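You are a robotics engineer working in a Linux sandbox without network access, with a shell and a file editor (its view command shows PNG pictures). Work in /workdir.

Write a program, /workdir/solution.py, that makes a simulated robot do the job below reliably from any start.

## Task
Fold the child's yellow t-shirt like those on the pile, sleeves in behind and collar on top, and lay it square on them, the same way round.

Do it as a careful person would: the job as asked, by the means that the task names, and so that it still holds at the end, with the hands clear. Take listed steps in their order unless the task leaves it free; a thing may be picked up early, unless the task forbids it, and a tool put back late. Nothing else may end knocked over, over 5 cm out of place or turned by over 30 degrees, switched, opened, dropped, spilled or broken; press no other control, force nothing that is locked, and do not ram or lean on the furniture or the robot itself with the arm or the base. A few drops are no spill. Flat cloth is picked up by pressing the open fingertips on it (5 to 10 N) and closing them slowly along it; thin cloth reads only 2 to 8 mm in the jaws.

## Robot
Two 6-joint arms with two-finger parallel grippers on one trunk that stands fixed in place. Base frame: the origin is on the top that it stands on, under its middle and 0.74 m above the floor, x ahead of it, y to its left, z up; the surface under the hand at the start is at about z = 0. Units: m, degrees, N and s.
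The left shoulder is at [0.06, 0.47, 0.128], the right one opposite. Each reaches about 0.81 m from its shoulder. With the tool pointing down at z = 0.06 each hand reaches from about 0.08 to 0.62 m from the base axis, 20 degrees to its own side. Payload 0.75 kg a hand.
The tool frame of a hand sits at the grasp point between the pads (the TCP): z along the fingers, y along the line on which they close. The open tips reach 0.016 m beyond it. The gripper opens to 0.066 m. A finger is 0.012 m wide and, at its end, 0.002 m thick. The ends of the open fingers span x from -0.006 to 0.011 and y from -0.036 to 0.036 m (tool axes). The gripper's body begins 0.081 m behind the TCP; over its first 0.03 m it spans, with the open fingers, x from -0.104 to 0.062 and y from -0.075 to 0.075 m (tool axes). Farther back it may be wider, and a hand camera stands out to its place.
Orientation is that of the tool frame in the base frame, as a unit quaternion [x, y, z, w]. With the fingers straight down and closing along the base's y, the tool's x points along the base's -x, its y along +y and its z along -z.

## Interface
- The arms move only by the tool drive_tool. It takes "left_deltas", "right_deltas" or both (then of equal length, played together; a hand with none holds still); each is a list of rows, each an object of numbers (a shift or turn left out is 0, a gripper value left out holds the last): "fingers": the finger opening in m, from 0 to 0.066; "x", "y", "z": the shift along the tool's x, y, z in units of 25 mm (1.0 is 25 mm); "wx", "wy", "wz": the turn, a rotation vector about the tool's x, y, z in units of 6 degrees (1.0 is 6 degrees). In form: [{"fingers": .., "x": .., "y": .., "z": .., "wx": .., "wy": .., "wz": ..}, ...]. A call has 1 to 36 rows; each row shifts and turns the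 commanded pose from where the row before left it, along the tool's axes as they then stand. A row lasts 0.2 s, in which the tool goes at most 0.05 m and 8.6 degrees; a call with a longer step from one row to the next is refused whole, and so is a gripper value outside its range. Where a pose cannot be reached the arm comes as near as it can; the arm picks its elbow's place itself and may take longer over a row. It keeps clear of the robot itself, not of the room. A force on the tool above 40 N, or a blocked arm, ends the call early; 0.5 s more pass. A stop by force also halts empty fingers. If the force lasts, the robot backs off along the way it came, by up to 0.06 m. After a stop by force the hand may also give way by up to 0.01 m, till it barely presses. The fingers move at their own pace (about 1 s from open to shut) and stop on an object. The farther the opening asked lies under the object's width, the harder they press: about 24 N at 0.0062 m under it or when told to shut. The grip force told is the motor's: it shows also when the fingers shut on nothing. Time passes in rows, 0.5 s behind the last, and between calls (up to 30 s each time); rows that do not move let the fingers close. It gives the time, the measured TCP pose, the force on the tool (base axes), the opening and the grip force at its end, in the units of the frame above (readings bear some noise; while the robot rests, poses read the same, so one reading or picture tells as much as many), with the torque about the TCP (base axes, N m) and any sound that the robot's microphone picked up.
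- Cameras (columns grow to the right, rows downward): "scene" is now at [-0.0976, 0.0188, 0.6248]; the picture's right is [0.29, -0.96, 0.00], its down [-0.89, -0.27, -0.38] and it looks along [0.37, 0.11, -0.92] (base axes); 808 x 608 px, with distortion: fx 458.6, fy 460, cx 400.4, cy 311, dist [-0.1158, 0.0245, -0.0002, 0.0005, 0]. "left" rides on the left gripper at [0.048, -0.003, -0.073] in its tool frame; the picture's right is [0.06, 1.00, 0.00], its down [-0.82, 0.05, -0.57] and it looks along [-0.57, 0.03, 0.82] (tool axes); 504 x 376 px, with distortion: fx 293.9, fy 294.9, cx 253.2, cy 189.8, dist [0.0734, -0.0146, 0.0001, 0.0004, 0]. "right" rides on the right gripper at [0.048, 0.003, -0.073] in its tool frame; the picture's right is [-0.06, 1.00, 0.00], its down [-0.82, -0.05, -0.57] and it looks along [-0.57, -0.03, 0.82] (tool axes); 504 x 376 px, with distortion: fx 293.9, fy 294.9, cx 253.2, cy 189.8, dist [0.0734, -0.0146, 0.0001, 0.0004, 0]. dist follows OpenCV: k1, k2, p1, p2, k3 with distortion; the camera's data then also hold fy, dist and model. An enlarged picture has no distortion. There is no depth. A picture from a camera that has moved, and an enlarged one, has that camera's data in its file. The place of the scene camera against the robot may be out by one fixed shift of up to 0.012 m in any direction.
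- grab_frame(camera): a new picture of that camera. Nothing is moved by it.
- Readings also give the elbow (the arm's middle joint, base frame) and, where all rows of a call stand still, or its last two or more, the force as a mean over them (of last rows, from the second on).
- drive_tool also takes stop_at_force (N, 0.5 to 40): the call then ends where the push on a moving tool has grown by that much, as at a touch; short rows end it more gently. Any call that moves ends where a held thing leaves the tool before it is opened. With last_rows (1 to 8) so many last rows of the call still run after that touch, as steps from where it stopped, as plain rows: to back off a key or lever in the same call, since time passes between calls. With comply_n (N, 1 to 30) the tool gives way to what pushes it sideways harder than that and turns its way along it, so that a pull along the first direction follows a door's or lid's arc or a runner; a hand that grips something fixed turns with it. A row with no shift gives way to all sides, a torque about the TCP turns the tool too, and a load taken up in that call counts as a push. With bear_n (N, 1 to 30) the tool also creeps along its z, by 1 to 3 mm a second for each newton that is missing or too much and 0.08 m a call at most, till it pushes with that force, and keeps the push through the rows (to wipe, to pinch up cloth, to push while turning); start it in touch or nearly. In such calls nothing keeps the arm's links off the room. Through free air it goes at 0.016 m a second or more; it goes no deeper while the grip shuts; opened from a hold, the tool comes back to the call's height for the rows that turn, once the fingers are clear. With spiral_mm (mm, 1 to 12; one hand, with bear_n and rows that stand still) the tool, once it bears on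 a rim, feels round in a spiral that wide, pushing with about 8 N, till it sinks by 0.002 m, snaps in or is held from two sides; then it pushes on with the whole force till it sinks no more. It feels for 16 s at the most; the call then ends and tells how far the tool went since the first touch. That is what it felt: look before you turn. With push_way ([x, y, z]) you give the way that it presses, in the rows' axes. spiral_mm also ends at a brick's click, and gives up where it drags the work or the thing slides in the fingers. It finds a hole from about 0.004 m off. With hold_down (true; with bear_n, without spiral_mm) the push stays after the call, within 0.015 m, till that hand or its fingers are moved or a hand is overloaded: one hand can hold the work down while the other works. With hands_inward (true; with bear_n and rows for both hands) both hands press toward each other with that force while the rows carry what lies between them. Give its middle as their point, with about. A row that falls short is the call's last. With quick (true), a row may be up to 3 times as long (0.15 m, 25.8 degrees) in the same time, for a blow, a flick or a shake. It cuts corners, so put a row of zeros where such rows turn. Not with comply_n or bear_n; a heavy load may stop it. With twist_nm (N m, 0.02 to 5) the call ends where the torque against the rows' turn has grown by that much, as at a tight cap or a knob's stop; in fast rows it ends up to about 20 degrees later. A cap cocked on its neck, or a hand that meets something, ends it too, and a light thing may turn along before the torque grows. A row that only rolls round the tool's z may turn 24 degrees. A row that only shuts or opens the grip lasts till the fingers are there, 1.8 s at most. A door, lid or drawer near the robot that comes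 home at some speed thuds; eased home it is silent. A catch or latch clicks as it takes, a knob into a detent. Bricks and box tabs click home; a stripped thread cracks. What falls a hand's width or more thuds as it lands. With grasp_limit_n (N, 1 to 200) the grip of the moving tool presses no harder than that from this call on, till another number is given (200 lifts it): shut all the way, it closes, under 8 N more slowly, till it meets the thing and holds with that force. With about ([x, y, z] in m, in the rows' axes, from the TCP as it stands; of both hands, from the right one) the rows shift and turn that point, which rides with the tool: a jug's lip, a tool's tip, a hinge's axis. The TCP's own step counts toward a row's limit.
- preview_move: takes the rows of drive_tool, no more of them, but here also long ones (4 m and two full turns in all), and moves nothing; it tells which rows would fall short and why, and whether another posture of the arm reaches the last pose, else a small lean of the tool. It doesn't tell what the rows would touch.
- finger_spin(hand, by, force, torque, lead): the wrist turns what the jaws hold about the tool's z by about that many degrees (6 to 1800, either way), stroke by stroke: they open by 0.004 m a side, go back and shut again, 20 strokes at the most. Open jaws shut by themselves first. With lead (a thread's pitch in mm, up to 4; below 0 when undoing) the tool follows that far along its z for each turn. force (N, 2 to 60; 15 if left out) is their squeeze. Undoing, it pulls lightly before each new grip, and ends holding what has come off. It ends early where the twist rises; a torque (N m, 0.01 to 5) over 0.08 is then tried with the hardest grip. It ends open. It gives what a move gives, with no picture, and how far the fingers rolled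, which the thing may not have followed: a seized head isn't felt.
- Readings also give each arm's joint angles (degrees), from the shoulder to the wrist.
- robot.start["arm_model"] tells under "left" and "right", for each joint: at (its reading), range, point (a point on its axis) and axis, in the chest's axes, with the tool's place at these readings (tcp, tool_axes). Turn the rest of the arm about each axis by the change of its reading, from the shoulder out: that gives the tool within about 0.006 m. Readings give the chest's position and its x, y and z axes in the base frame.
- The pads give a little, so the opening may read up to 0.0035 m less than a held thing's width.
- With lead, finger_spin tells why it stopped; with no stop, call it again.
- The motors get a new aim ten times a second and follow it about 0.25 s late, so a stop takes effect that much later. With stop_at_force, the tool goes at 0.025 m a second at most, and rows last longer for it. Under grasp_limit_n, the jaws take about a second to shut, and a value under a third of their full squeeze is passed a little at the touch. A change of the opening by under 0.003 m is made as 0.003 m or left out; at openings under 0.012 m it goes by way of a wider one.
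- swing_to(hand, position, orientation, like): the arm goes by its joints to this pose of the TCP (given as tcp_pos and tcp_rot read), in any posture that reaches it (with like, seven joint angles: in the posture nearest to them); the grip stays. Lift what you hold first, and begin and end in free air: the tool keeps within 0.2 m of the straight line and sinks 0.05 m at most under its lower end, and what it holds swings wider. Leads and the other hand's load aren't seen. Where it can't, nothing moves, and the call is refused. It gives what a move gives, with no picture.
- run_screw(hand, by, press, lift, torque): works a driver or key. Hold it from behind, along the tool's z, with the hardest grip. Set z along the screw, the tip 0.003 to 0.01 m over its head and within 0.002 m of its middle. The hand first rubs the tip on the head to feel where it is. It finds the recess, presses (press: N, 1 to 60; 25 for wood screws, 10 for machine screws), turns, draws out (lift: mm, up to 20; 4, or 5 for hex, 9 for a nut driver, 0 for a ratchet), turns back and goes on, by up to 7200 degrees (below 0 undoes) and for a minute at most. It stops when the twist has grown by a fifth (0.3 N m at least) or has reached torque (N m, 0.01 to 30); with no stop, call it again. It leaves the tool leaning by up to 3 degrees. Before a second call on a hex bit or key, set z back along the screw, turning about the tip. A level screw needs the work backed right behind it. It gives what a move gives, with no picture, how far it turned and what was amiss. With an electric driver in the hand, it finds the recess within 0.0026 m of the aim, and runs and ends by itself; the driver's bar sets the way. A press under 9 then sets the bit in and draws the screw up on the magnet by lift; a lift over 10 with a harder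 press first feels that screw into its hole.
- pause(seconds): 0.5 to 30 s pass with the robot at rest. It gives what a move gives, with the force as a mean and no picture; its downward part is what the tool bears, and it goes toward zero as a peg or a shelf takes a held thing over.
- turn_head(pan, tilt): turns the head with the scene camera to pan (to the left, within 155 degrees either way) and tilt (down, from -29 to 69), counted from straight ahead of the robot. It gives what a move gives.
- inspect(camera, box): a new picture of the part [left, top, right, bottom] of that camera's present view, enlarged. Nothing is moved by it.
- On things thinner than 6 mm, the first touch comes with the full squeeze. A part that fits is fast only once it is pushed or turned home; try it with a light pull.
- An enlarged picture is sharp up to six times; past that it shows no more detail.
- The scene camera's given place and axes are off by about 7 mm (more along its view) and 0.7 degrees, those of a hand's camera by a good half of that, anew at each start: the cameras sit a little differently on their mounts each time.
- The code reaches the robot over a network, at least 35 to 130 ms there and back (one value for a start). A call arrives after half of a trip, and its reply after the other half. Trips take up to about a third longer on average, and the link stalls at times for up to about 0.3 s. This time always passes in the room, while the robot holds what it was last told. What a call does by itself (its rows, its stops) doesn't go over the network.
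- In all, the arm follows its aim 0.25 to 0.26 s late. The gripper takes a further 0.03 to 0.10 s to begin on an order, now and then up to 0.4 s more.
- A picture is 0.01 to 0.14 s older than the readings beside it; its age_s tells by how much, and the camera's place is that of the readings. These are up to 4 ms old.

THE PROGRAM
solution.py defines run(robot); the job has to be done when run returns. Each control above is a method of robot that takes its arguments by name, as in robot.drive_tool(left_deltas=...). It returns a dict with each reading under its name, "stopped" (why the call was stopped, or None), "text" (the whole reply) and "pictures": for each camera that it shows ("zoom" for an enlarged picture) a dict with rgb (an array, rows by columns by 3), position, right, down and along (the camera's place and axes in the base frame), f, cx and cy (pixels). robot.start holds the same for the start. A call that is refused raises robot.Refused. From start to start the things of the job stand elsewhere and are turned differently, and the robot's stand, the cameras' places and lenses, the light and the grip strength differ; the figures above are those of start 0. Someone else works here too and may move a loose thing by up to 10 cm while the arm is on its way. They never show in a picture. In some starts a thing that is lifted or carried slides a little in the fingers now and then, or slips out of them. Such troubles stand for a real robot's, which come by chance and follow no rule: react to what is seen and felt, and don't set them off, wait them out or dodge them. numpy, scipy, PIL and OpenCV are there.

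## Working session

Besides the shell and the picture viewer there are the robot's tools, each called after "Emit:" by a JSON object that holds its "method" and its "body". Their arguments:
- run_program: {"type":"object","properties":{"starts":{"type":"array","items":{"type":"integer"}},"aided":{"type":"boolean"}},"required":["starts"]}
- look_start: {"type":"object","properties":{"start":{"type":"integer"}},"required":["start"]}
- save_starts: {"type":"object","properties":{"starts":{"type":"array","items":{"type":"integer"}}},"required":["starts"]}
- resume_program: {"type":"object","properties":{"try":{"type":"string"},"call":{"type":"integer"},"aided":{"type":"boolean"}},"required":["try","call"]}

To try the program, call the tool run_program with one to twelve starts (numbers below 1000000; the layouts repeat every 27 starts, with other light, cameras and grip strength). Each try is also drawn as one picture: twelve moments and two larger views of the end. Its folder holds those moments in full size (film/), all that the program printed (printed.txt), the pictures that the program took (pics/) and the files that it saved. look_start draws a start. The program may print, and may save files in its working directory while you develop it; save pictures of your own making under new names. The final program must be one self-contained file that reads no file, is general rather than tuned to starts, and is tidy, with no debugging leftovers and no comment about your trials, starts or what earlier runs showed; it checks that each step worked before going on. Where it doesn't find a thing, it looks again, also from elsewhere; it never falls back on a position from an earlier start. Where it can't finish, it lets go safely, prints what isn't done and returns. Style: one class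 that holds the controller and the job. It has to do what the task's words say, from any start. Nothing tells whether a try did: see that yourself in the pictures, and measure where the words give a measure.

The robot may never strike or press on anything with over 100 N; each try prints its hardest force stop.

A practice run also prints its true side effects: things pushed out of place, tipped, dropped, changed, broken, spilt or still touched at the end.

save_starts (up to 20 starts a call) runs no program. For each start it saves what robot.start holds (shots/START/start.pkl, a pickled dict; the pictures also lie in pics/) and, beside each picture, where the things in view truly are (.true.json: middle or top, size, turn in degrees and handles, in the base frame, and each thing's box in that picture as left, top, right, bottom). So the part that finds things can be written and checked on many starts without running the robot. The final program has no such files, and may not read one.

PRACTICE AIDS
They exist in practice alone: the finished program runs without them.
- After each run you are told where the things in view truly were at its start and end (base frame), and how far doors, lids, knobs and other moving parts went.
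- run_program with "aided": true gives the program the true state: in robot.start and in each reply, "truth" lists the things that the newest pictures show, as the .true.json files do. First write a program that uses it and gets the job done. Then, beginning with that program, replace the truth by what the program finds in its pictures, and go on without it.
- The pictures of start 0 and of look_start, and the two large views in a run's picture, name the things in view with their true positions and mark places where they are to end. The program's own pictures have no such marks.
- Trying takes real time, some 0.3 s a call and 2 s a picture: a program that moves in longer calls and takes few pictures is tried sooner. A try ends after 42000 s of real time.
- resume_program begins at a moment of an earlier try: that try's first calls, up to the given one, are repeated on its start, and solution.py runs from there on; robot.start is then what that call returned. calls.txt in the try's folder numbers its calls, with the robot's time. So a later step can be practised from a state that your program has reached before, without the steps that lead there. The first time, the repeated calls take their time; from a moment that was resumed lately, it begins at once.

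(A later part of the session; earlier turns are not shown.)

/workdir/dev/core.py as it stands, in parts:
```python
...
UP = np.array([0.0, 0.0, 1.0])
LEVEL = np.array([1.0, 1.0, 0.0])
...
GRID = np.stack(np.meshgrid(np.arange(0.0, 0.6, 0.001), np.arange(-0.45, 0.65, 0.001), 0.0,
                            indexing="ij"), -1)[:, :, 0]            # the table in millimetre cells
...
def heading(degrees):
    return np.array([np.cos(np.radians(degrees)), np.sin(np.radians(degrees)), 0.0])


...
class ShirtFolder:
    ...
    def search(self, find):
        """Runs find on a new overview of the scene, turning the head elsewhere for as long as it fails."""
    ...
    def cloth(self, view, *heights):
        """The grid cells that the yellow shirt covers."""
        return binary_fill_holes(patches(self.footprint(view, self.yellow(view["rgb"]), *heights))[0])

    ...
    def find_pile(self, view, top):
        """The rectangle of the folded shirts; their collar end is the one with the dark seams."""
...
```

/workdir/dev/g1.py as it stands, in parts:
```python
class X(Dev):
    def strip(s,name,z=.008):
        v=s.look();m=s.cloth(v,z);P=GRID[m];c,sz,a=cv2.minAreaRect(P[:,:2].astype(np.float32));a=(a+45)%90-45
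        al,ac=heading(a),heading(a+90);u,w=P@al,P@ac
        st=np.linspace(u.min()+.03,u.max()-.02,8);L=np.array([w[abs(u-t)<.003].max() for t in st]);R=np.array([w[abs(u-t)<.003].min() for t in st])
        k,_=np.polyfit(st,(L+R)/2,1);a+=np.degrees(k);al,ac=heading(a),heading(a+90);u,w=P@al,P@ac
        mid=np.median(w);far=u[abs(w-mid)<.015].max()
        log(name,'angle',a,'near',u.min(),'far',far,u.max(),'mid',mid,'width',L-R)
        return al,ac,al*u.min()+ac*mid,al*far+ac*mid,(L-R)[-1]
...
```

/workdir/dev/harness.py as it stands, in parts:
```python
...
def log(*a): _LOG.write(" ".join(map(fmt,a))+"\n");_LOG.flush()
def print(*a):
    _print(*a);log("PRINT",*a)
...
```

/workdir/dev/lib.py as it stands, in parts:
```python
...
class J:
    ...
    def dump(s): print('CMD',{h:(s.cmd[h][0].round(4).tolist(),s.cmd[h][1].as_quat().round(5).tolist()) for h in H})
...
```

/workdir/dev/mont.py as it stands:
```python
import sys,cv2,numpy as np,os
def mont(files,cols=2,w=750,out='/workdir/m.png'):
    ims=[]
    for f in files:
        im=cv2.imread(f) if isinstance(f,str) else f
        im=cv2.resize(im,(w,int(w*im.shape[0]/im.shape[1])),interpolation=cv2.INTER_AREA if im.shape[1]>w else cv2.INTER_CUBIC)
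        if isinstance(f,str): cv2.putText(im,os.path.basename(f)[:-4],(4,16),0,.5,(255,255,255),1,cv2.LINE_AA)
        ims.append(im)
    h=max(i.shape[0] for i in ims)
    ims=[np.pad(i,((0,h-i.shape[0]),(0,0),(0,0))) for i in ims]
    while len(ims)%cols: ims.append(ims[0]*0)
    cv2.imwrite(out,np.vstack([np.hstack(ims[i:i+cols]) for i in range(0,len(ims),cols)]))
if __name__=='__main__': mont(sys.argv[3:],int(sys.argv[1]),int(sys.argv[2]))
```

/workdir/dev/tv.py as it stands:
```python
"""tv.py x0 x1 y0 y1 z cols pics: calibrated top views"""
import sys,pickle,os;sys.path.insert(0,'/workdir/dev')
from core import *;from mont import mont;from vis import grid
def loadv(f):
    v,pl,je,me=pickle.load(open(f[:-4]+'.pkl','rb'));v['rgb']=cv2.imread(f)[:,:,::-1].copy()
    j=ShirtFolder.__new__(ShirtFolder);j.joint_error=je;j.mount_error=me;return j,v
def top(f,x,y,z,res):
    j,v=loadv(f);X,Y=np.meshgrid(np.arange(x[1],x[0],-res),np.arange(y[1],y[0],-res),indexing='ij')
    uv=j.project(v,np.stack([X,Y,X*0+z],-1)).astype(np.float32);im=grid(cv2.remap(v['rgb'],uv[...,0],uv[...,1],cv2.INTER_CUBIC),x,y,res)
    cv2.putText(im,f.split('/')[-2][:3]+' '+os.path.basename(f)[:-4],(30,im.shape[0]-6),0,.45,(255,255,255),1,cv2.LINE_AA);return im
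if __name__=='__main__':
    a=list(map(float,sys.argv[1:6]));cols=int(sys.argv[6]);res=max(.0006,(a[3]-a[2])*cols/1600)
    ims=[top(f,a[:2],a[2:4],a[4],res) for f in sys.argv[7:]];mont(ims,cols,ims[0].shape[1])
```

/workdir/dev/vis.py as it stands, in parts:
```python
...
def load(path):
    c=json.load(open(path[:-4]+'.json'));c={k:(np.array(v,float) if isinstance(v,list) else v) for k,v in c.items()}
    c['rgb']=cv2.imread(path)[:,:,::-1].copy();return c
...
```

Emit:
{"method": "run_program", "body": {"starts": [163,170,171,190,197,224,162,164,165,167,168,173], "aided": true}}

```text
start 163: the program ran to its end; ended at 182 s after 139 calls; force stops 0; side effects: none; picture: runs/023_start163/film.png
truly, at the start (base frame, m): yellow t-shirt middle [0.241, 0.02, 0.002], its own corners (two of the hem, then the upper outer ends) [[0.424, 0.155, 0.002], [0.423, -0.114, 0.005], [0.154, -0.189, 0.003], [0.154, 0.229, 0.003]], the middle of its top edge [0.081, 0.02, 0.002], 100% lying open; folded pink t-shirt middle [0.255, 0.354, 0.03], turned 64.0 degrees; folded teal t-shirt middle [0.262, 0.362, 0.01], turned 62.0 degrees
truly, at the end (base frame, m): yellow t-shirt middle [0.262, 0.339, 0.056], its own corners (two of the hem, then the upper outer ends) [[0.176, 0.334, 0.042], [0.195, 0.433, 0.039], [0.248, 0.292, 0.057], [0.262, 0.379, 0.058]], the middle of its top edge [0.18, 0.376, 0.058], 27% lying open; folded pink t-shirt middle [0.255, 0.354, 0.03], turned 64.0 degrees; folded teal t-shirt middle [0.262, 0.362, 0.01], turned 62.0 degrees
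The shirt lies folded on the pile.

start 170: the program ran to its end; ended at 175 s after 140 calls; force stops 0; side effects: none; picture: runs/023_start170/film.png
truly, at the start (base frame, m): yellow t-shirt middle [0.241, 0.02, 0.002], its own corners (two of the hem, then the upper outer ends) [[0.424, 0.155, 0.002], [0.423, -0.114, 0.005], [0.154, -0.189, 0.003], [0.154, 0.229, 0.003]], the middle of its top edge [0.081, 0.02, 0.002], 100% lying open; folded pink t-shirt middle [0.237, 0.358, 0.03], turned 66.0 degrees; folded teal t-shirt middle [0.244, 0.368, 0.01], turned 64.0 degrees
truly, at the end (base frame, m): yellow t-shirt middle [0.245, 0.354, 0.057], its own corners (two of the hem, then the upper outer ends) [[0.138, 0.343, 0.041], [0.183, 0.398, 0.042], [0.223, 0.324, 0.054], [0.252, 0.408, 0.058]], the middle of its top edge [0.171, 0.391, 0.042], 26% lying open; folded pink t-shirt middle [0.237, 0.358, 0.03], turned 66.0 degrees; folded teal t-shirt middle [0.244, 0.368, 0.01], turned 64.0 degrees
The shirt lies folded on the pile.

start 171: the program ran to its end; ended at 180 s after 136 calls; force stops 0; side effects: none; picture: runs/023_start171/film.png
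truly, at the start (base frame, m): yellow t-shirt middle [0.241, 0.02, 0.002], its own corners (two of the hem, then the upper outer ends) [[0.423, 0.155, 0.002], [0.424, -0.114, 0.005], [0.154, -0.189, 0.003], [0.153, 0.229, 0.003]], the middle of its top edge [0.081, 0.02, 0.002], 100% lying open; folded pink t-shirt middle [0.264, 0.353, 0.03], turned 60.0 degrees; folded teal t-shirt middle [0.272, 0.359, 0.01], turned 58.0 degrees
truly, at the end (base frame, m): yellow t-shirt middle [0.263, 0.341, 0.057], its own corners (two of the hem, then the upper outer ends) [[0.167, 0.371, 0.044], [0.21, 0.436, 0.043], [0.237, 0.301, 0.058], [0.274, 0.387, 0.067]], the middle of its top edge [0.188, 0.382, 0.051], 25% lying open; folded pink t-shirt middle [0.264, 0.353, 0.03], turned 60.0 degrees; folded teal t-shirt middle [0.272, 0.359, 0.01], turned 58.0 degrees
The shirt lies folded on the pile.

start 190: the program ran to its end; ended at 185 s after 137 calls; force stops 0; side effects: none; picture: runs/023_start190/film.png
truly, at the start (base frame, m): yellow t-shirt middle [0.241, 0.02, 0.002], its own corners (two of the hem, then the upper outer ends) [[0.423, 0.155, 0.002], [0.424, -0.114, 0.005], [0.154, -0.189, 0.003], [0.153, 0.229, 0.003]], the middle of its top edge [0.081, 0.02, 0.002], 100% lying open; folded pink t-shirt middle [0.255, 0.354, 0.03], turned 64.0 degrees; folded teal t-shirt middle [0.262, 0.363, 0.01], turned 62.0 degrees
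truly, at the end (base frame, m): yellow t-shirt middle [0.266, 0.352, 0.056], its own corners (two of the hem, then the upper outer ends) [[0.17, 0.377, 0.043], [0.202, 0.436, 0.045], [0.243, 0.319, 0.057], [0.274, 0.395, 0.053]], the middle of its top edge [0.188, 0.394, 0.064], 26% lying open; folded pink t-shirt middle [0.255, 0.354, 0.03], turned 64.0 degrees; folded teal t-shirt middle [0.262, 0.363, 0.01], turned 62.0 degrees
The shirt lies folded on the pile.

start 197: the program ran to its end; ended at 191 s after 144 calls; force stops 0; side effects: none; picture: runs/023_start197/film.png
truly, at the start (base frame, m): yellow t-shirt middle [0.241, 0.02, 0.002], its own corners (two of the hem, then the upper outer ends) [[0.424, 0.155, 0.002], [0.423, -0.114, 0.005], [0.154, -0.189, 0.003], [0.154, 0.229, 0.003]], the middle of its top edge [0.081, 0.02, 0.002], 100% lying open; folded pink t-shirt middle [0.237, 0.358, 0.03], turned 66.0 degrees; folded teal t-shirt middle [0.244, 0.368, 0.01], turned 64.0 degrees
truly, at the end (base frame, m): yellow t-shirt middle [0.25, 0.344, 0.056], its own corners (two of the hem, then the upper outer ends) [[0.178, 0.357, 0.045], [0.199, 0.441, 0.052], [0.224, 0.307, 0.064], [0.244, 0.387, 0.06]], the middle of its top edge [0.161, 0.369, 0.062], 26% lying open; folded pink t-shirt middle [0.237, 0.358, 0.03], turned 66.0 degrees; folded teal t-shirt middle [0.244, 0.368, 0.01], turned 64.0 degrees
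The shirt lies folded on the pile.

start 224: the program ran to its end; ended at 193 s after 145 calls; force stops 0; side effects: child tee is still touched; picture: runs/023_start224/film.png
truly, at the start (base frame, m): yellow t-shirt middle [0.241, 0.02, 0.002], its own corners (two of the hem, then the upper outer ends) [[0.424, 0.155, 0.002], [0.423, -0.114, 0.005], [0.154, -0.189, 0.003], [0.154, 0.229, 0.003]], the middle of its top edge [0.081, 0.02, 0.002], 100% lying open; folded pink t-shirt middle [0.237, 0.358, 0.03], turned 66.0 degrees; folded teal t-shirt middle [0.244, 0.368, 0.01], turned 64.0 degrees
truly, at the end (base frame, m): yellow t-shirt middle [0.248, 0.354, 0.057], its own corners (two of the hem, then the upper outer ends) [[0.167, 0.35, 0.051], [0.194, 0.443, 0.048], [0.23, 0.302, 0.06], [0.25, 0.405, 0.061]], the middle of its top edge [0.163, 0.392, 0.05], 25% lying open; folded pink t-shirt middle [0.237, 0.358, 0.03], turned 66.0 degrees; folded teal t-shirt middle [0.244, 0.368, 0.01], turned 64.0 degrees
The shirt lies folded on the pile.

start 162: the program ran to its end; ended at 187 s after 144 calls; force stops 0; side effects: none; picture: runs/023_start162/film.png
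truly, at the start (base frame, m): yellow t-shirt middle [0.241, 0.02, 0.002], its own corners (two of the hem, then the upper outer ends) [[0.423, 0.155, 0.002], [0.424, -0.114, 0.005], [0.154, -0.189, 0.003], [0.153, 0.229, 0.003]], the middle of its top edge [0.081, 0.02, 0.002], 100% lying open; folded pink t-shirt middle [0.295, 0.366, 0.03], turned 113.0 degrees; folded teal t-shirt middle [0.295, 0.369, 0.01], turned 110.0 degrees
truly, at the end (base frame, m): yellow t-shirt middle [0.317, 0.374, 0.055], its own corners (two of the hem, then the upper outer ends) [[0.258, 0.302, 0.048], [0.218, 0.388, 0.051], [0.324, 0.325, 0.056], [0.285, 0.418, 0.064]], the middle of its top edge [0.228, 0.344, 0.047], 27% lying open; folded pink t-shirt middle [0.295, 0.366, 0.03], turned 113.0 degrees; folded teal t-shirt middle [0.295, 0.369, 0.01], turned 110.0 degrees
The shirt lies folded on the pile.

start 164: the program ran to its end; ended at 193 s after 142 calls; force stops 0; side effects: none; picture: runs/023_start164/film.png
truly, at the start (base frame, m): yellow t-shirt middle [0.241, 0.02, 0.002], its own corners (two of the hem, then the upper outer ends) [[0.423, 0.155, 0.002], [0.424, -0.114, 0.005], [0.154, -0.189, 0.003], [0.153, 0.229, 0.003]], the middle of its top edge [0.081, 0.02, 0.002], 100% lying open; folded pink t-shirt middle [0.312, 0.305, 0.03], turned 93.0 degrees; folded teal t-shirt middle [0.313, 0.313, 0.01], turned 91.0 degrees
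truly, at the end (base frame, m): yellow t-shirt middle [0.329, 0.305, 0.057], its own corners (two of the hem, then the upper outer ends) [[0.249, 0.258, 0.042], [0.242, 0.333, 0.052], [0.328, 0.263, 0.059], [0.329, 0.351, 0.055]], the middle of its top edge [0.238, 0.303, 0.046], 25% lying open; folded pink t-shirt middle [0.312, 0.305, 0.03], turned 93.0 degrees; folded teal t-shirt middle [0.313, 0.313, 0.01], turned 91.0 degrees
The shirt lies folded on the pile.

start 165: the program ran to its end; ended at 183 s after 142 calls; force stops 0; side effects: none; picture: runs/023_start165/film.png
truly, at the start (base frame, m): yellow t-shirt middle [0.241, 0.02, 0.002], its own corners (two of the hem, then the upper outer ends) [[0.423, 0.155, 0.002], [0.424, -0.114, 0.005], [0.154, -0.189, 0.003], [0.153, 0.229, 0.003]], the middle of its top edge [0.081, 0.02, 0.002], 100% lying open; folded pink t-shirt middle [0.28, 0.391, 0.03], turned 115.0 degrees; folded teal t-shirt middle [0.279, 0.394, 0.01], turned 112.0 degrees
truly, at the end (base frame, m): yellow t-shirt middle [0.299, 0.402, 0.056], its own corners (two of the hem, then the upper outer ends) [[0.229, 0.37, 0.042], [0.219, 0.407, 0.042], [0.316, 0.358, 0.055], [0.263, 0.432, 0.066]], the middle of its top edge [0.216, 0.363, 0.046], 27% lying open; folded pink t-shirt middle [0.28, 0.391, 0.03], turned 115.0 degrees; folded teal t-shirt middle [0.279, 0.394, 0.01], turned 112.0 degrees
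The shirt lies folded on the pile.

start 167: the program ran to its end; ended at 193 s after 140 calls; force stops 0; side effects: none; picture: runs/023_start167/film.png
truly, at the start (base frame, m): yellow t-shirt middle [0.241, 0.02, 0.002], its own corners (two of the hem, then the upper outer ends) [[0.424, 0.155, 0.002], [0.423, -0.114, 0.005], [0.154, -0.189, 0.003], [0.154, 0.229, 0.003]], the middle of its top edge [0.081, 0.02, 0.002], 100% lying open; folded pink t-shirt middle [0.247, 0.363, 0.03], turned 126.0 degrees; folded teal t-shirt middle [0.246, 0.374, 0.01], turned 123.0 degrees
truly, at the end (base frame, m): yellow t-shirt middle [0.262, 0.374, 0.056], its own corners (two of the hem, then the upper outer ends) [[0.216, 0.304, 0.042], [0.151, 0.368, 0.042], [0.282, 0.339, 0.06], [0.224, 0.394, 0.057]], the middle of its top edge [0.194, 0.317, 0.044], 28% lying open; folded pink t-shirt middle [0.247, 0.363, 0.03], turned 126.0 degrees; folded teal t-shirt middle [0.246, 0.374, 0.01], turned 123.0 degrees
The shirt lies folded on the pile.

start 168: the program ran to its end; ended at 192 s after 135 calls; force stops 0; side effects: none; picture: runs/023_start168/film.png
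truly, at the start (base frame, m): yellow t-shirt middle [0.241, 0.02, 0.002], its own corners (two of the hem, then the upper outer ends) [[0.423, 0.155, 0.002], [0.424, -0.114, 0.005], [0.154, -0.189, 0.003], [0.153, 0.229, 0.003]], the middle of its top edge [0.081, 0.02, 0.002], 100% lying open; folded pink t-shirt middle [0.298, 0.396, 0.03], turned 106.0 degrees; folded teal t-shirt middle [0.298, 0.399, 0.01], turned 103.0 degrees
truly, at the end (base frame, m): yellow t-shirt middle [0.316, 0.393, 0.055], its own corners (two of the hem, then the upper outer ends) [[0.248, 0.32, 0.054], [0.226, 0.414, 0.053], [0.322, 0.346, 0.059], [0.287, 0.438, 0.059]], the middle of its top edge [0.227, 0.373, 0.042], 27% lying open; folded pink t-shirt middle [0.298, 0.396, 0.03], turned 106.0 degrees; folded teal t-shirt middle [0.298, 0.399, 0.01], turned 103.0 degrees
The shirt lies folded on the pile.

start 173: the program ran to its end; ended at 192 s after 140 calls; force stops 0; side effects: none; picture: runs/023_start173/film.png
truly, at the start (base frame, m): yellow t-shirt middle [0.241, 0.02, 0.002], its own corners (two of the hem, then the upper outer ends) [[0.424, 0.155, 0.002], [0.423, -0.114, 0.005], [0.154, -0.189, 0.003], [0.154, 0.229, 0.003]], the middle of its top edge [0.081, 0.02, 0.002], 100% lying open; folded pink t-shirt middle [0.259, 0.346, 0.03], turned 111.0 degrees; folded teal t-shirt middle [0.259, 0.35, 0.01], turned 108.0 degrees
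truly, at the end (base frame, m): yellow t-shirt middle [0.267, 0.352, 0.057], its own corners (two of the hem, then the upper outer ends) [[0.201, 0.322, 0.044], [0.158, 0.363, 0.052], [0.285, 0.31, 0.061], [0.248, 0.396, 0.055]], the middle of its top edge [0.185, 0.321, 0.053], 25% lying open; folded pink t-shirt middle [0.259, 0.346, 0.03], turned 111.0 degrees; folded teal t-shirt middle [0.259, 0.35, 0.01], turned 108.0 degrees
The shirt lies folded on the pile.
```

```bash
cd /workdir/dev; python3 q.py 023; python3 rep.py 023 over 0; grep -h "^OVER" ../runs/023_*/log.txt | cut -d' ' -f2-4
```

```text
023 162 rect 180x145 ang -5 fill 0.91 w [140, 141, 140] edges u 12,19 v -2,-13 neck 13 top 84 op 6.0>4.7 | SKEW_GAIN:0.0,DRAG:0.034  >>>>
023 163 rect 174x159 ang 8 fill 0.86 w [140, 151, 99] edges u 0,5 v -6,-14 neck -3 top 82 op 5.7>5.5 | SKEW_GAIN:0.6,DRAG:0.034  
023 164 rect 175x152 ang -1 fill 0.87 w [131, 144, 150] edges u 6,3 v -1,-11 neck 8 top 91 op 6.2>6.0 | SKEW_GAIN:0.0,DRAG:0.022  >>>>
023 165 rect 180x155 ang -2 fill 0.86 w [132, 149, 130] edges u 8,11 v 8,1 neck -3 top 81 op 6.8>4.9 | SKEW_GAIN:0.6,DRAG:0.022  >>
023 167 rect 181x154 ang 1 fill 0.88 w [141, 149, 147] edges u 9,13 v 5,-3 neck -7 top 87 op 5.9>5.5 | SKEW_GAIN:0.6,DRAG:0.034  
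023 168 rect 178x147 ang -1 fill 0.92 w [140, 143, 143] edges u -1,0 v 3,-12 neck 2 top 82 op 6.2>4.5 | SKEW_GAIN:0.0,DRAG:0.022  
023 170 rect 177x150 ang -2 fill 0.88 w [138, 142, 140] edges u -3,-3 v 0,-12 neck 9 top 77 op 4.6>4.2 | SKEW_GAIN:0.0,DRAG:0.034  
023 171 rect 181x147 ang 4 fill 0.85 w [127, 141, 143] edges u -10,-5 v -4,-18 neck -2 top 80 op 6.1>5.4 | SKEW_GAIN:0.6,DRAG:0.034  >>
023 173 rect 172x149 ang 3 fill 0.88 w [135, 143, 145] edges u 2,-1 v 9,-3 neck 0 top 80 op 6.8>6.1 | SKEW_GAIN:0.6,DRAG:0.022  >>
023 190 rect 179x157 ang 0 fill 0.85 w [138, 154, 123] edges u 2,3 v 7,2 neck 2 top 79 op 6.8>6.2 | SKEW_GAIN:0.0,DRAG:0.034  
023 197 rect 187x154 ang 2 fill 0.85 w [135, 145, 149] edges u -8,3 v -3,-10 neck -14 top 77 op 9.3>7.8 | SKEW_GAIN:0.6,DRAG:0.022  
023 224 rect 191x149 ang 3 fill 0.84 w [119, 142, 146] edges u -23,-7 v 10,-4 neck -2 top 91 op 6.5>5.0 | SKEW_GAIN:0.0,DRAG:0.022  
length=0.1842 width=0.1444 jut=0.0026
length=0.1818 width=0.1519 jut=0.0031
length=0.1775 width=0.1446 jut=0.0048
length=0.1836 width=0.1462 jut=0.0051
length=0.1855 width=0.1516 jut=0.0044
length=0.1836 width=0.1477 jut=0.0019
length=0.1789 width=0.1460 jut=0.0031
length=0.1875 width=0.1442 jut=0.0052
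length=0.1788 width=0.1449 jut=0.0053
length=0.1869 width=0.1509 jut=0.0049
length=0.1921 width=0.1512 jut=0.0045
length=0.1963 width=0.1429 jut=0.0056
```

View /workdir/m_over.png

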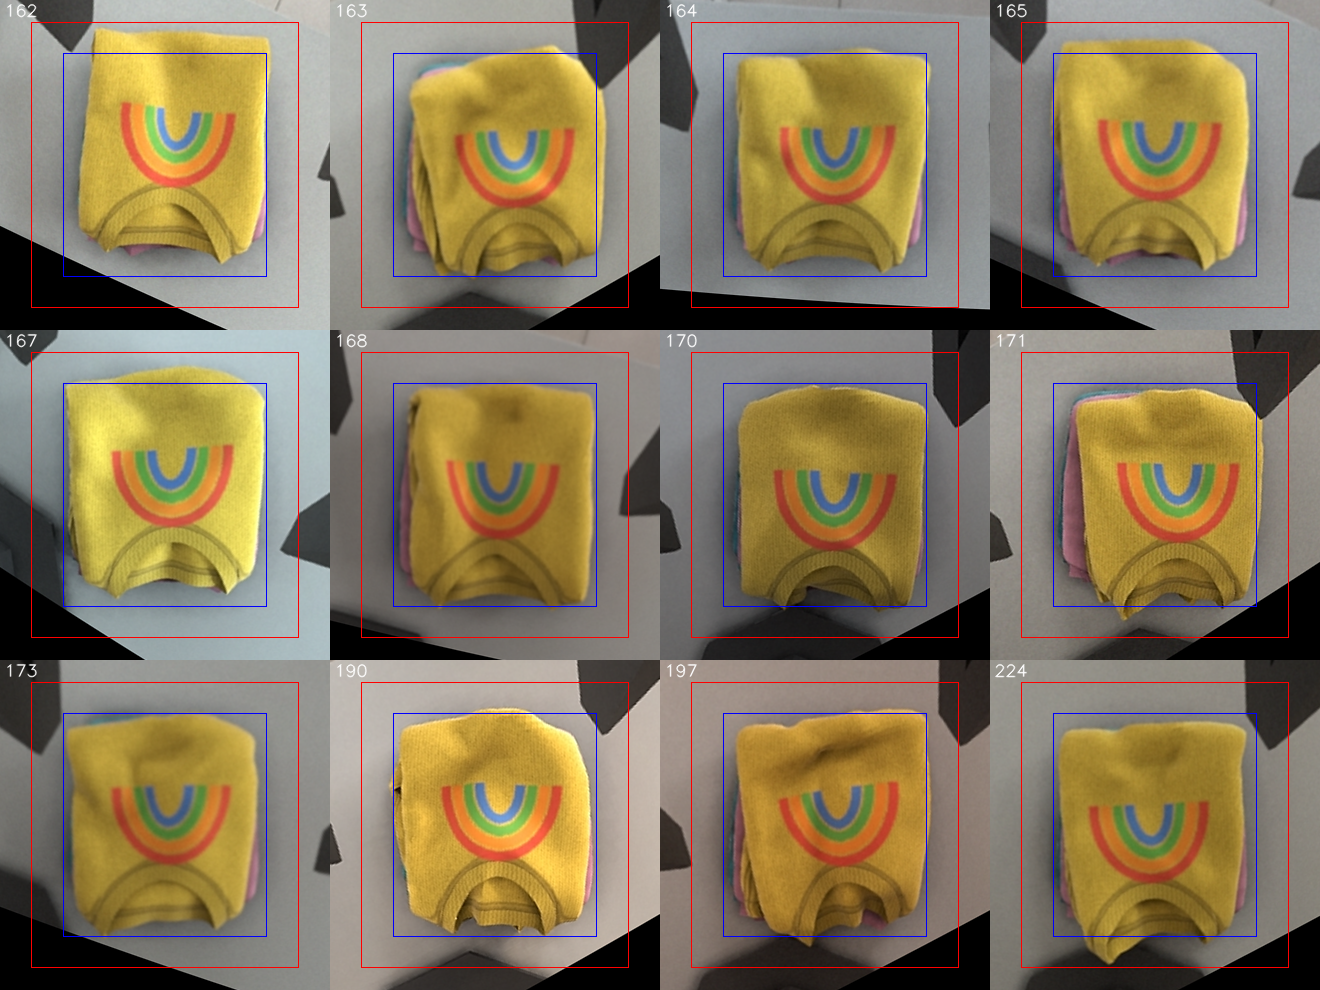

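```bash
cd /workdir/runs; grep -h -A1 ">>" 023_*/log.txt | cut -c1-200 | grep -v "^--"; grep -E "LAID| draw_into| lay_pack|PILE" 023_start224/log.txt | tail -11 | cut -c1-170; ls 023_start224 | tail -22 | tr '\n' ' '; ls 023_start224/film; cd ../dev; python3 mont.py 3 530 $(ls ../runs/023_start224/p*_draw_into_place_z.png) ../runs/023_start224/p*_evaluate_z.png ../runs/023_start224/p*_evaluate_l.png
```

```text
   >> left hand out of reach, approached as far as the arm can: row 7 (row 7: joint 5 at its end (1 is at the shoulder); short by 0.014 m and 5.0 degrees)
   >> left hand out of reach, approached as far as the arm can: row 1 (row 1: joint 5 at its end (1 is at the shoulder); short by 0.014 m and 6.0 degrees)
   pic p53_evaluate_l
   >> left hand out of reach, approached as far as the arm can: row 7 (row 7: joint 5 at its end (1 is at the shoulder); short by 0.009 m and 5.0 degrees)
   >> left hand out of reach, approached as far as the arm can: row 1 (row 1: joint 5 at its end (1 is at the shoulder); short by 0.009 m and 5.0 degrees)
   pic p53_evaluate_l
   >> left hand out of reach, approached as far as the arm can: row 7 (row 7: joint 5 at its end (1 is at the shoulder); short by 0.005 m and 2.0 degrees)
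   pic p54_evaluate_l
   >> left hand out of reach, approached as far as the arm can: row 7 (row 7: joint 5 at its end (1 is at the shoulder); short by 0.003 m and 1.0 degrees)
   pic p52_evaluate_l
   >> left hand out of reach, approached as far as the arm can: row 7 (row 7: joint 5 at its end (1 is at the shoulder); short by 0.005 m and 2.0 degrees)
   pic p53_evaluate_l
PILE length=0.1725 width=0.1551 jut=0.0028 collar=[155 398   0] end=[315 334   0] top=0.0350 ang=-21.8 [235 366   0]
PILE length=0.1707 width=0.1534 jut=0.0048 collar=[157 402   0] end=[313 333   0] top=0.0350 ang=-23.6 [235 367   0]
PILE length=0.1715 width=0.1566 jut=0.0029 collar=[156 400   0] end=[313 332   0] top=0.0350 ang=-23.2 [235 366   0]
#130 lay_packe l t177 r2501 [256 354  58] e [ 0 -2  3] F [-5.5, 2.3, 1.8] op 4.8 
LAID length=0.1686 width=0.1472 jut=0.0079 collar=[131 416   0] end=[286 350   0] ang=-23.2 off [-31   5] collar [-115    5] skew -0.0011
#132 draw_into l t178 r2566 [277 340  57] e [ 1 -1  2] F [-6.9, 4.7, 0.2] op 4.8 
LAID length=0.1763 width=0.1452 jut=0.0041 collar=[147 407   0] end=[309 337   0] ang=-23.2 off [-9  3] collar [-97   3] skew 0.0004
#134 draw_into l t180 r2605 [286 335  58] e [ 1 -1  3] F [-6.6, 4.3, 0.5] op 4.8 
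LAID length=0.1792 width=0.1455 jut=0.0044 collar=[153 403   0] end=[318 332   0] ang=-23.2 off [0 2] collar [-90   2] skew 0.0015
#137 lay_packe l t182 r2668 [318 320  71] e [ 1 -2  1] F [-0.1, 0.6, -3.8] op 30.0 
#138 lay_packe l t184 r2710 [317 322 171] e [0 0 1] F [6.6, -1.7, 2.4] op 30.0 
p47_bring_over_pile_s.png p48_bring_over_pile_z.pkl p48_bring_over_pile_z.png p49_pile_moved_s.pkl p49_pile_moved_s.png p50_draw_into_place_z.pkl p50_draw_into_place_z.png p51_draw_into_place_z.pkl p51_draw_into_place_z.png p52_draw_into_place_z.pkl p52_draw_into_place_z.png p53_pile_moved_s.pkl p53_pile_moved_s.png p54_evaluate_l.pkl p54_evaluate_l.png p55_evaluate_z.pkl p55_evaluate_z.png p56_evaluate_s.pkl p56_evaluate_s.png pics printed.txt solution.py 00_0s.png
01_20s.png
02_48s.png
03_50s.png
04_63s.png
05_88s.png
06_95s.png
07_120s.png
08_135s.png
09_150s.png
10_173s.png
11_193s.png
```

View /workdir/m.png

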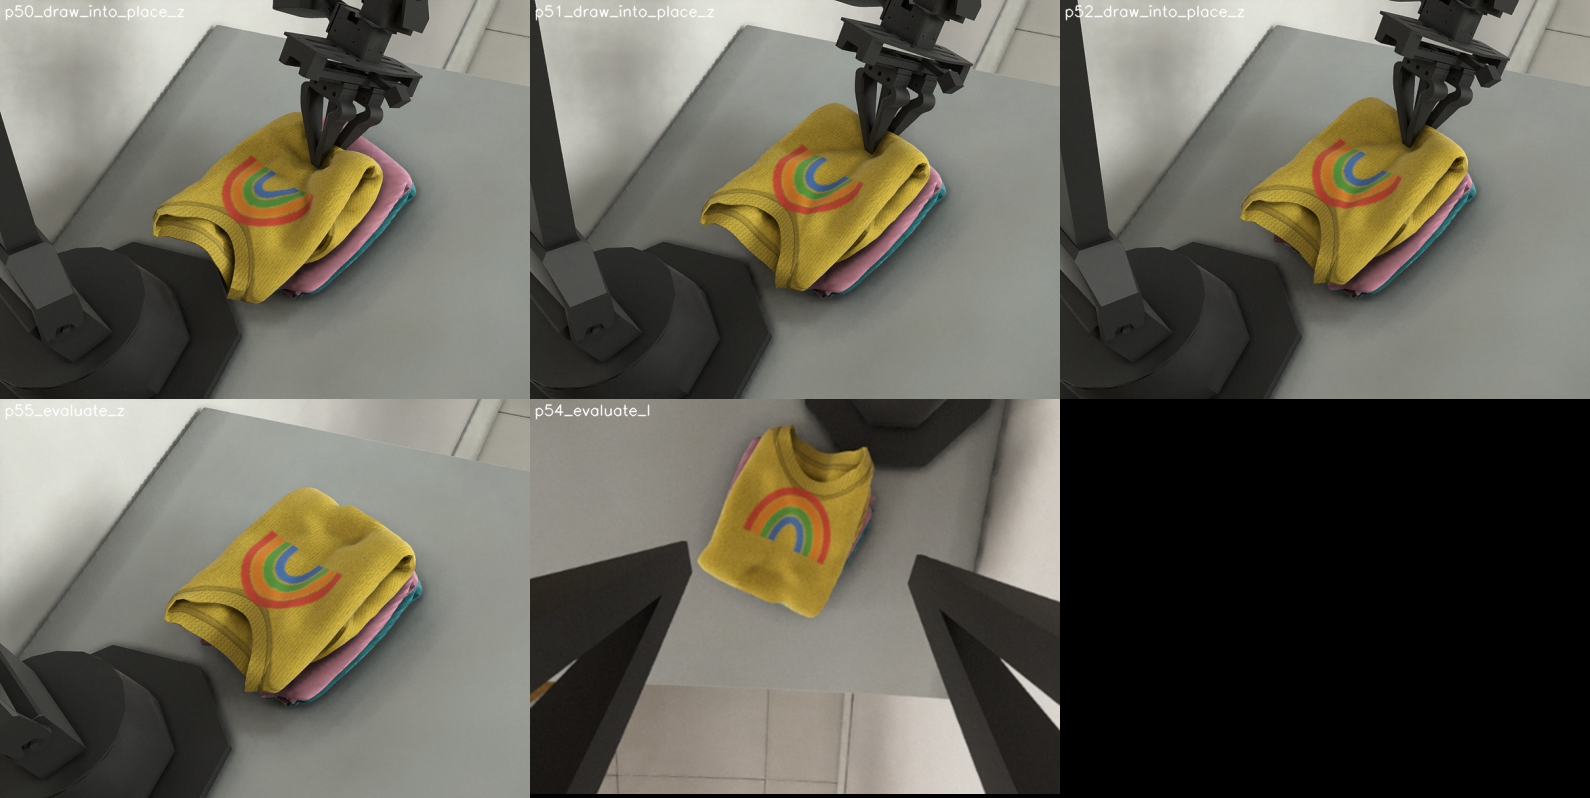

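```bash
cd /workdir/dev; cat > fit2.py <<'E'
import sys,glob,re,ast,subprocess,core
from tv import *
def pick(d,pats):
    return sorted(sum((glob.glob(f'{d}/p*_{p}.png') for p in pats),[]),key=lambda f:int(os.path.basename(f)[1:].split('_')[0]))[-1]
out=subprocess.run(['python3','q.py','021','022','023'],capture_output=True,text=True).stdout.strip().split('\n');D=[]
for l in out:
    run,st=l.split()[:2];d=f'/workdir/runs/{run}_start{st}';L=open(d+'/log.txt').read()
    E=np.array(re.search(r'edges u (\S+),(\S+) v (\S+),(\S+)',l).groups(),float)+[-89,89,-81,81]
    T=[ast.literal_eval(x.split(' ',2)[2]) for x in L.split('\n') if x.startswith('TRUTH end') and 'pink' in x][0];c=np.array(T['centre'])*LEVEL;A=heading(T['yaw']-90);B=np.cross(UP,A)
    top=float(re.findall(r'PILE .* top=(\S+)',L)[-1]);ln=float(re.findall(r'FOLDED length=(\S+)',L)[-1])*1e3
    j,v=loadv(pick(d,['bring_over_pile_z']));P={}
    for r in(.7,.9):
        core.RIM=r;p=j.find_pile(v,top);P[r]=(p['centre']-c)*1e3
    j,v=loadv(pick(d,['lay_packet_z','draw_into_place_z']));M={}
    for hs in((.006,.018),(.0,),(.012,),(.024,)):
        G=GRID[j.cloth(v,*[top+h for h in hs])]-c;u=G@A*1e3;M[hs]=u.min(),np.percentile(u,2),u.mean(),np.percentile(u,98),(G@B).mean()*1e3
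    h=np.array(re.findall(r' (?:lay_packe|draw_into) l \S+ \S+ \[(.*?)\]',L.split(' release l')[-2])[-1].split(),float)
    D.append(dict(n=run+st,E=E,P=P,M=M,A=A,B=B,ln=ln,top=top,h=(h-c*1e3)@A,c=c))
pickle.dump(D,open('fit2.pkl','wb'))
E
python3 fit2.py; cat > fit3.py <<'E'
import pickle,numpy as np
D=pickle.load(open('fit2.pkl','rb'));f=lambda x:f"{np.mean(x):6.1f}±{np.std(x):.1f}"
for r in(.7,.9): print(r,'x',f([d['P'][r][0] for d in D]),'y',f([d['P'][r][1] for d in D]),'u',f([d['P'][r]@d['A'] for d in D]),'v',f([d['P'][r]@d['B'] for d in D]))
pe=np.array([d['P'][.9]@d['A'] for d in D]);E=np.array([d['E'] for d in D]);mid=E[:,:2].mean(1);h=np.array([d['h'] for d in D]);pos=np.array([d['A'][1]>0 for d in D])
print('hand: mid',f(h-pe-mid),'near',f(h-pe-E[:,0]),'far',f(h-pe-E[:,1]))
for k in D[0]['M']:
    m=np.array([d['M'][k] for d in D]);x=m[:,:4]-pe[:,None]
    print(k,'min-near',f(x[:,0]-E[:,0]),'(+yaw',f((x[:,0]-E[:,0])[pos]),'-yaw',f((x[:,0]-E[:,0])[~pos]),') p2-mid',f(x[:,1]-mid),'mean-mid',f(x[:,2]-mid),'p98-far',f(x[:,3]-E[:,1]),'ends-mid',f((x[:,0]+x[:,3])/2-mid))
    print('    base cases',[(d['n'],round(a),round(b)) for d,a,b in zip(D,x[:,0],E[:,0]) if d['c'][0]<.24])
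E
python3 fit3.py
```

```text
0.7 x    0.8±3.5 y    5.1±2.0 u    0.4±3.9 v    4.4±2.8
0.9 x   -3.3±3.4 y    1.0±2.0 u   -3.2±3.0 v    0.6±2.8
hand: mid   64.3±6.9 near  155.6±8.4 far  -27.1±6.2
(0.006, 0.018) min-near    3.6±6.4 (+yaw    1.8±4.6 -yaw    5.4±7.3 ) p2-mid  -74.6±4.3 mean-mid    6.6±4.7 p98-far   -2.5±6.3 ends-mid    0.5±4.6
    base cases [('02189', -90, -112), ('022116', -76, -83), ('022143', -87, -90), ('023170', -88, -92), ('023197', -86, -97), ('023224', -88, -112)]
(0.0,) min-near    4.3±6.5 (+yaw    5.5±4.6 -yaw    3.1±7.7 ) p2-mid  -72.7±4.8 mean-mid   13.7±7.0 p98-far    9.3±10.6 ends-mid    6.8±7.1
    base cases [('02189', -91, -112), ('022116', -80, -83), ('022143', -89, -90), ('023170', -90, -92), ('023197', -87, -97), ('023224', -90, -112)]
(0.012,) min-near   -0.0±6.7 (+yaw   -2.0±4.8 -yaw    2.0±7.7 ) p2-mid  -77.3±4.6 mean-mid    7.3±5.0 p98-far    1.2±7.6 ends-mid    0.6±5.0
    base cases [('02189', -92, -112), ('022116', -81, -83), ('022143', -90, -90), ('023170', -92, -92), ('023197', -88, -97), ('023224', -92, -112)]
(0.024,) min-near   -4.3±8.2 (+yaw   -9.3±4.9 -yaw    0.8±7.7 ) p2-mid  -82.0±6.3 mean-mid    1.0±4.6 p98-far   -6.9±5.0 ends-mid   -5.6±4.6
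    base cases [('02189', -92, -112), ('022116', -82, -83), ('022143', -91, -90), ('023170', -93, -92), ('023197', -89, -97), ('023224', -93, -112)]
```

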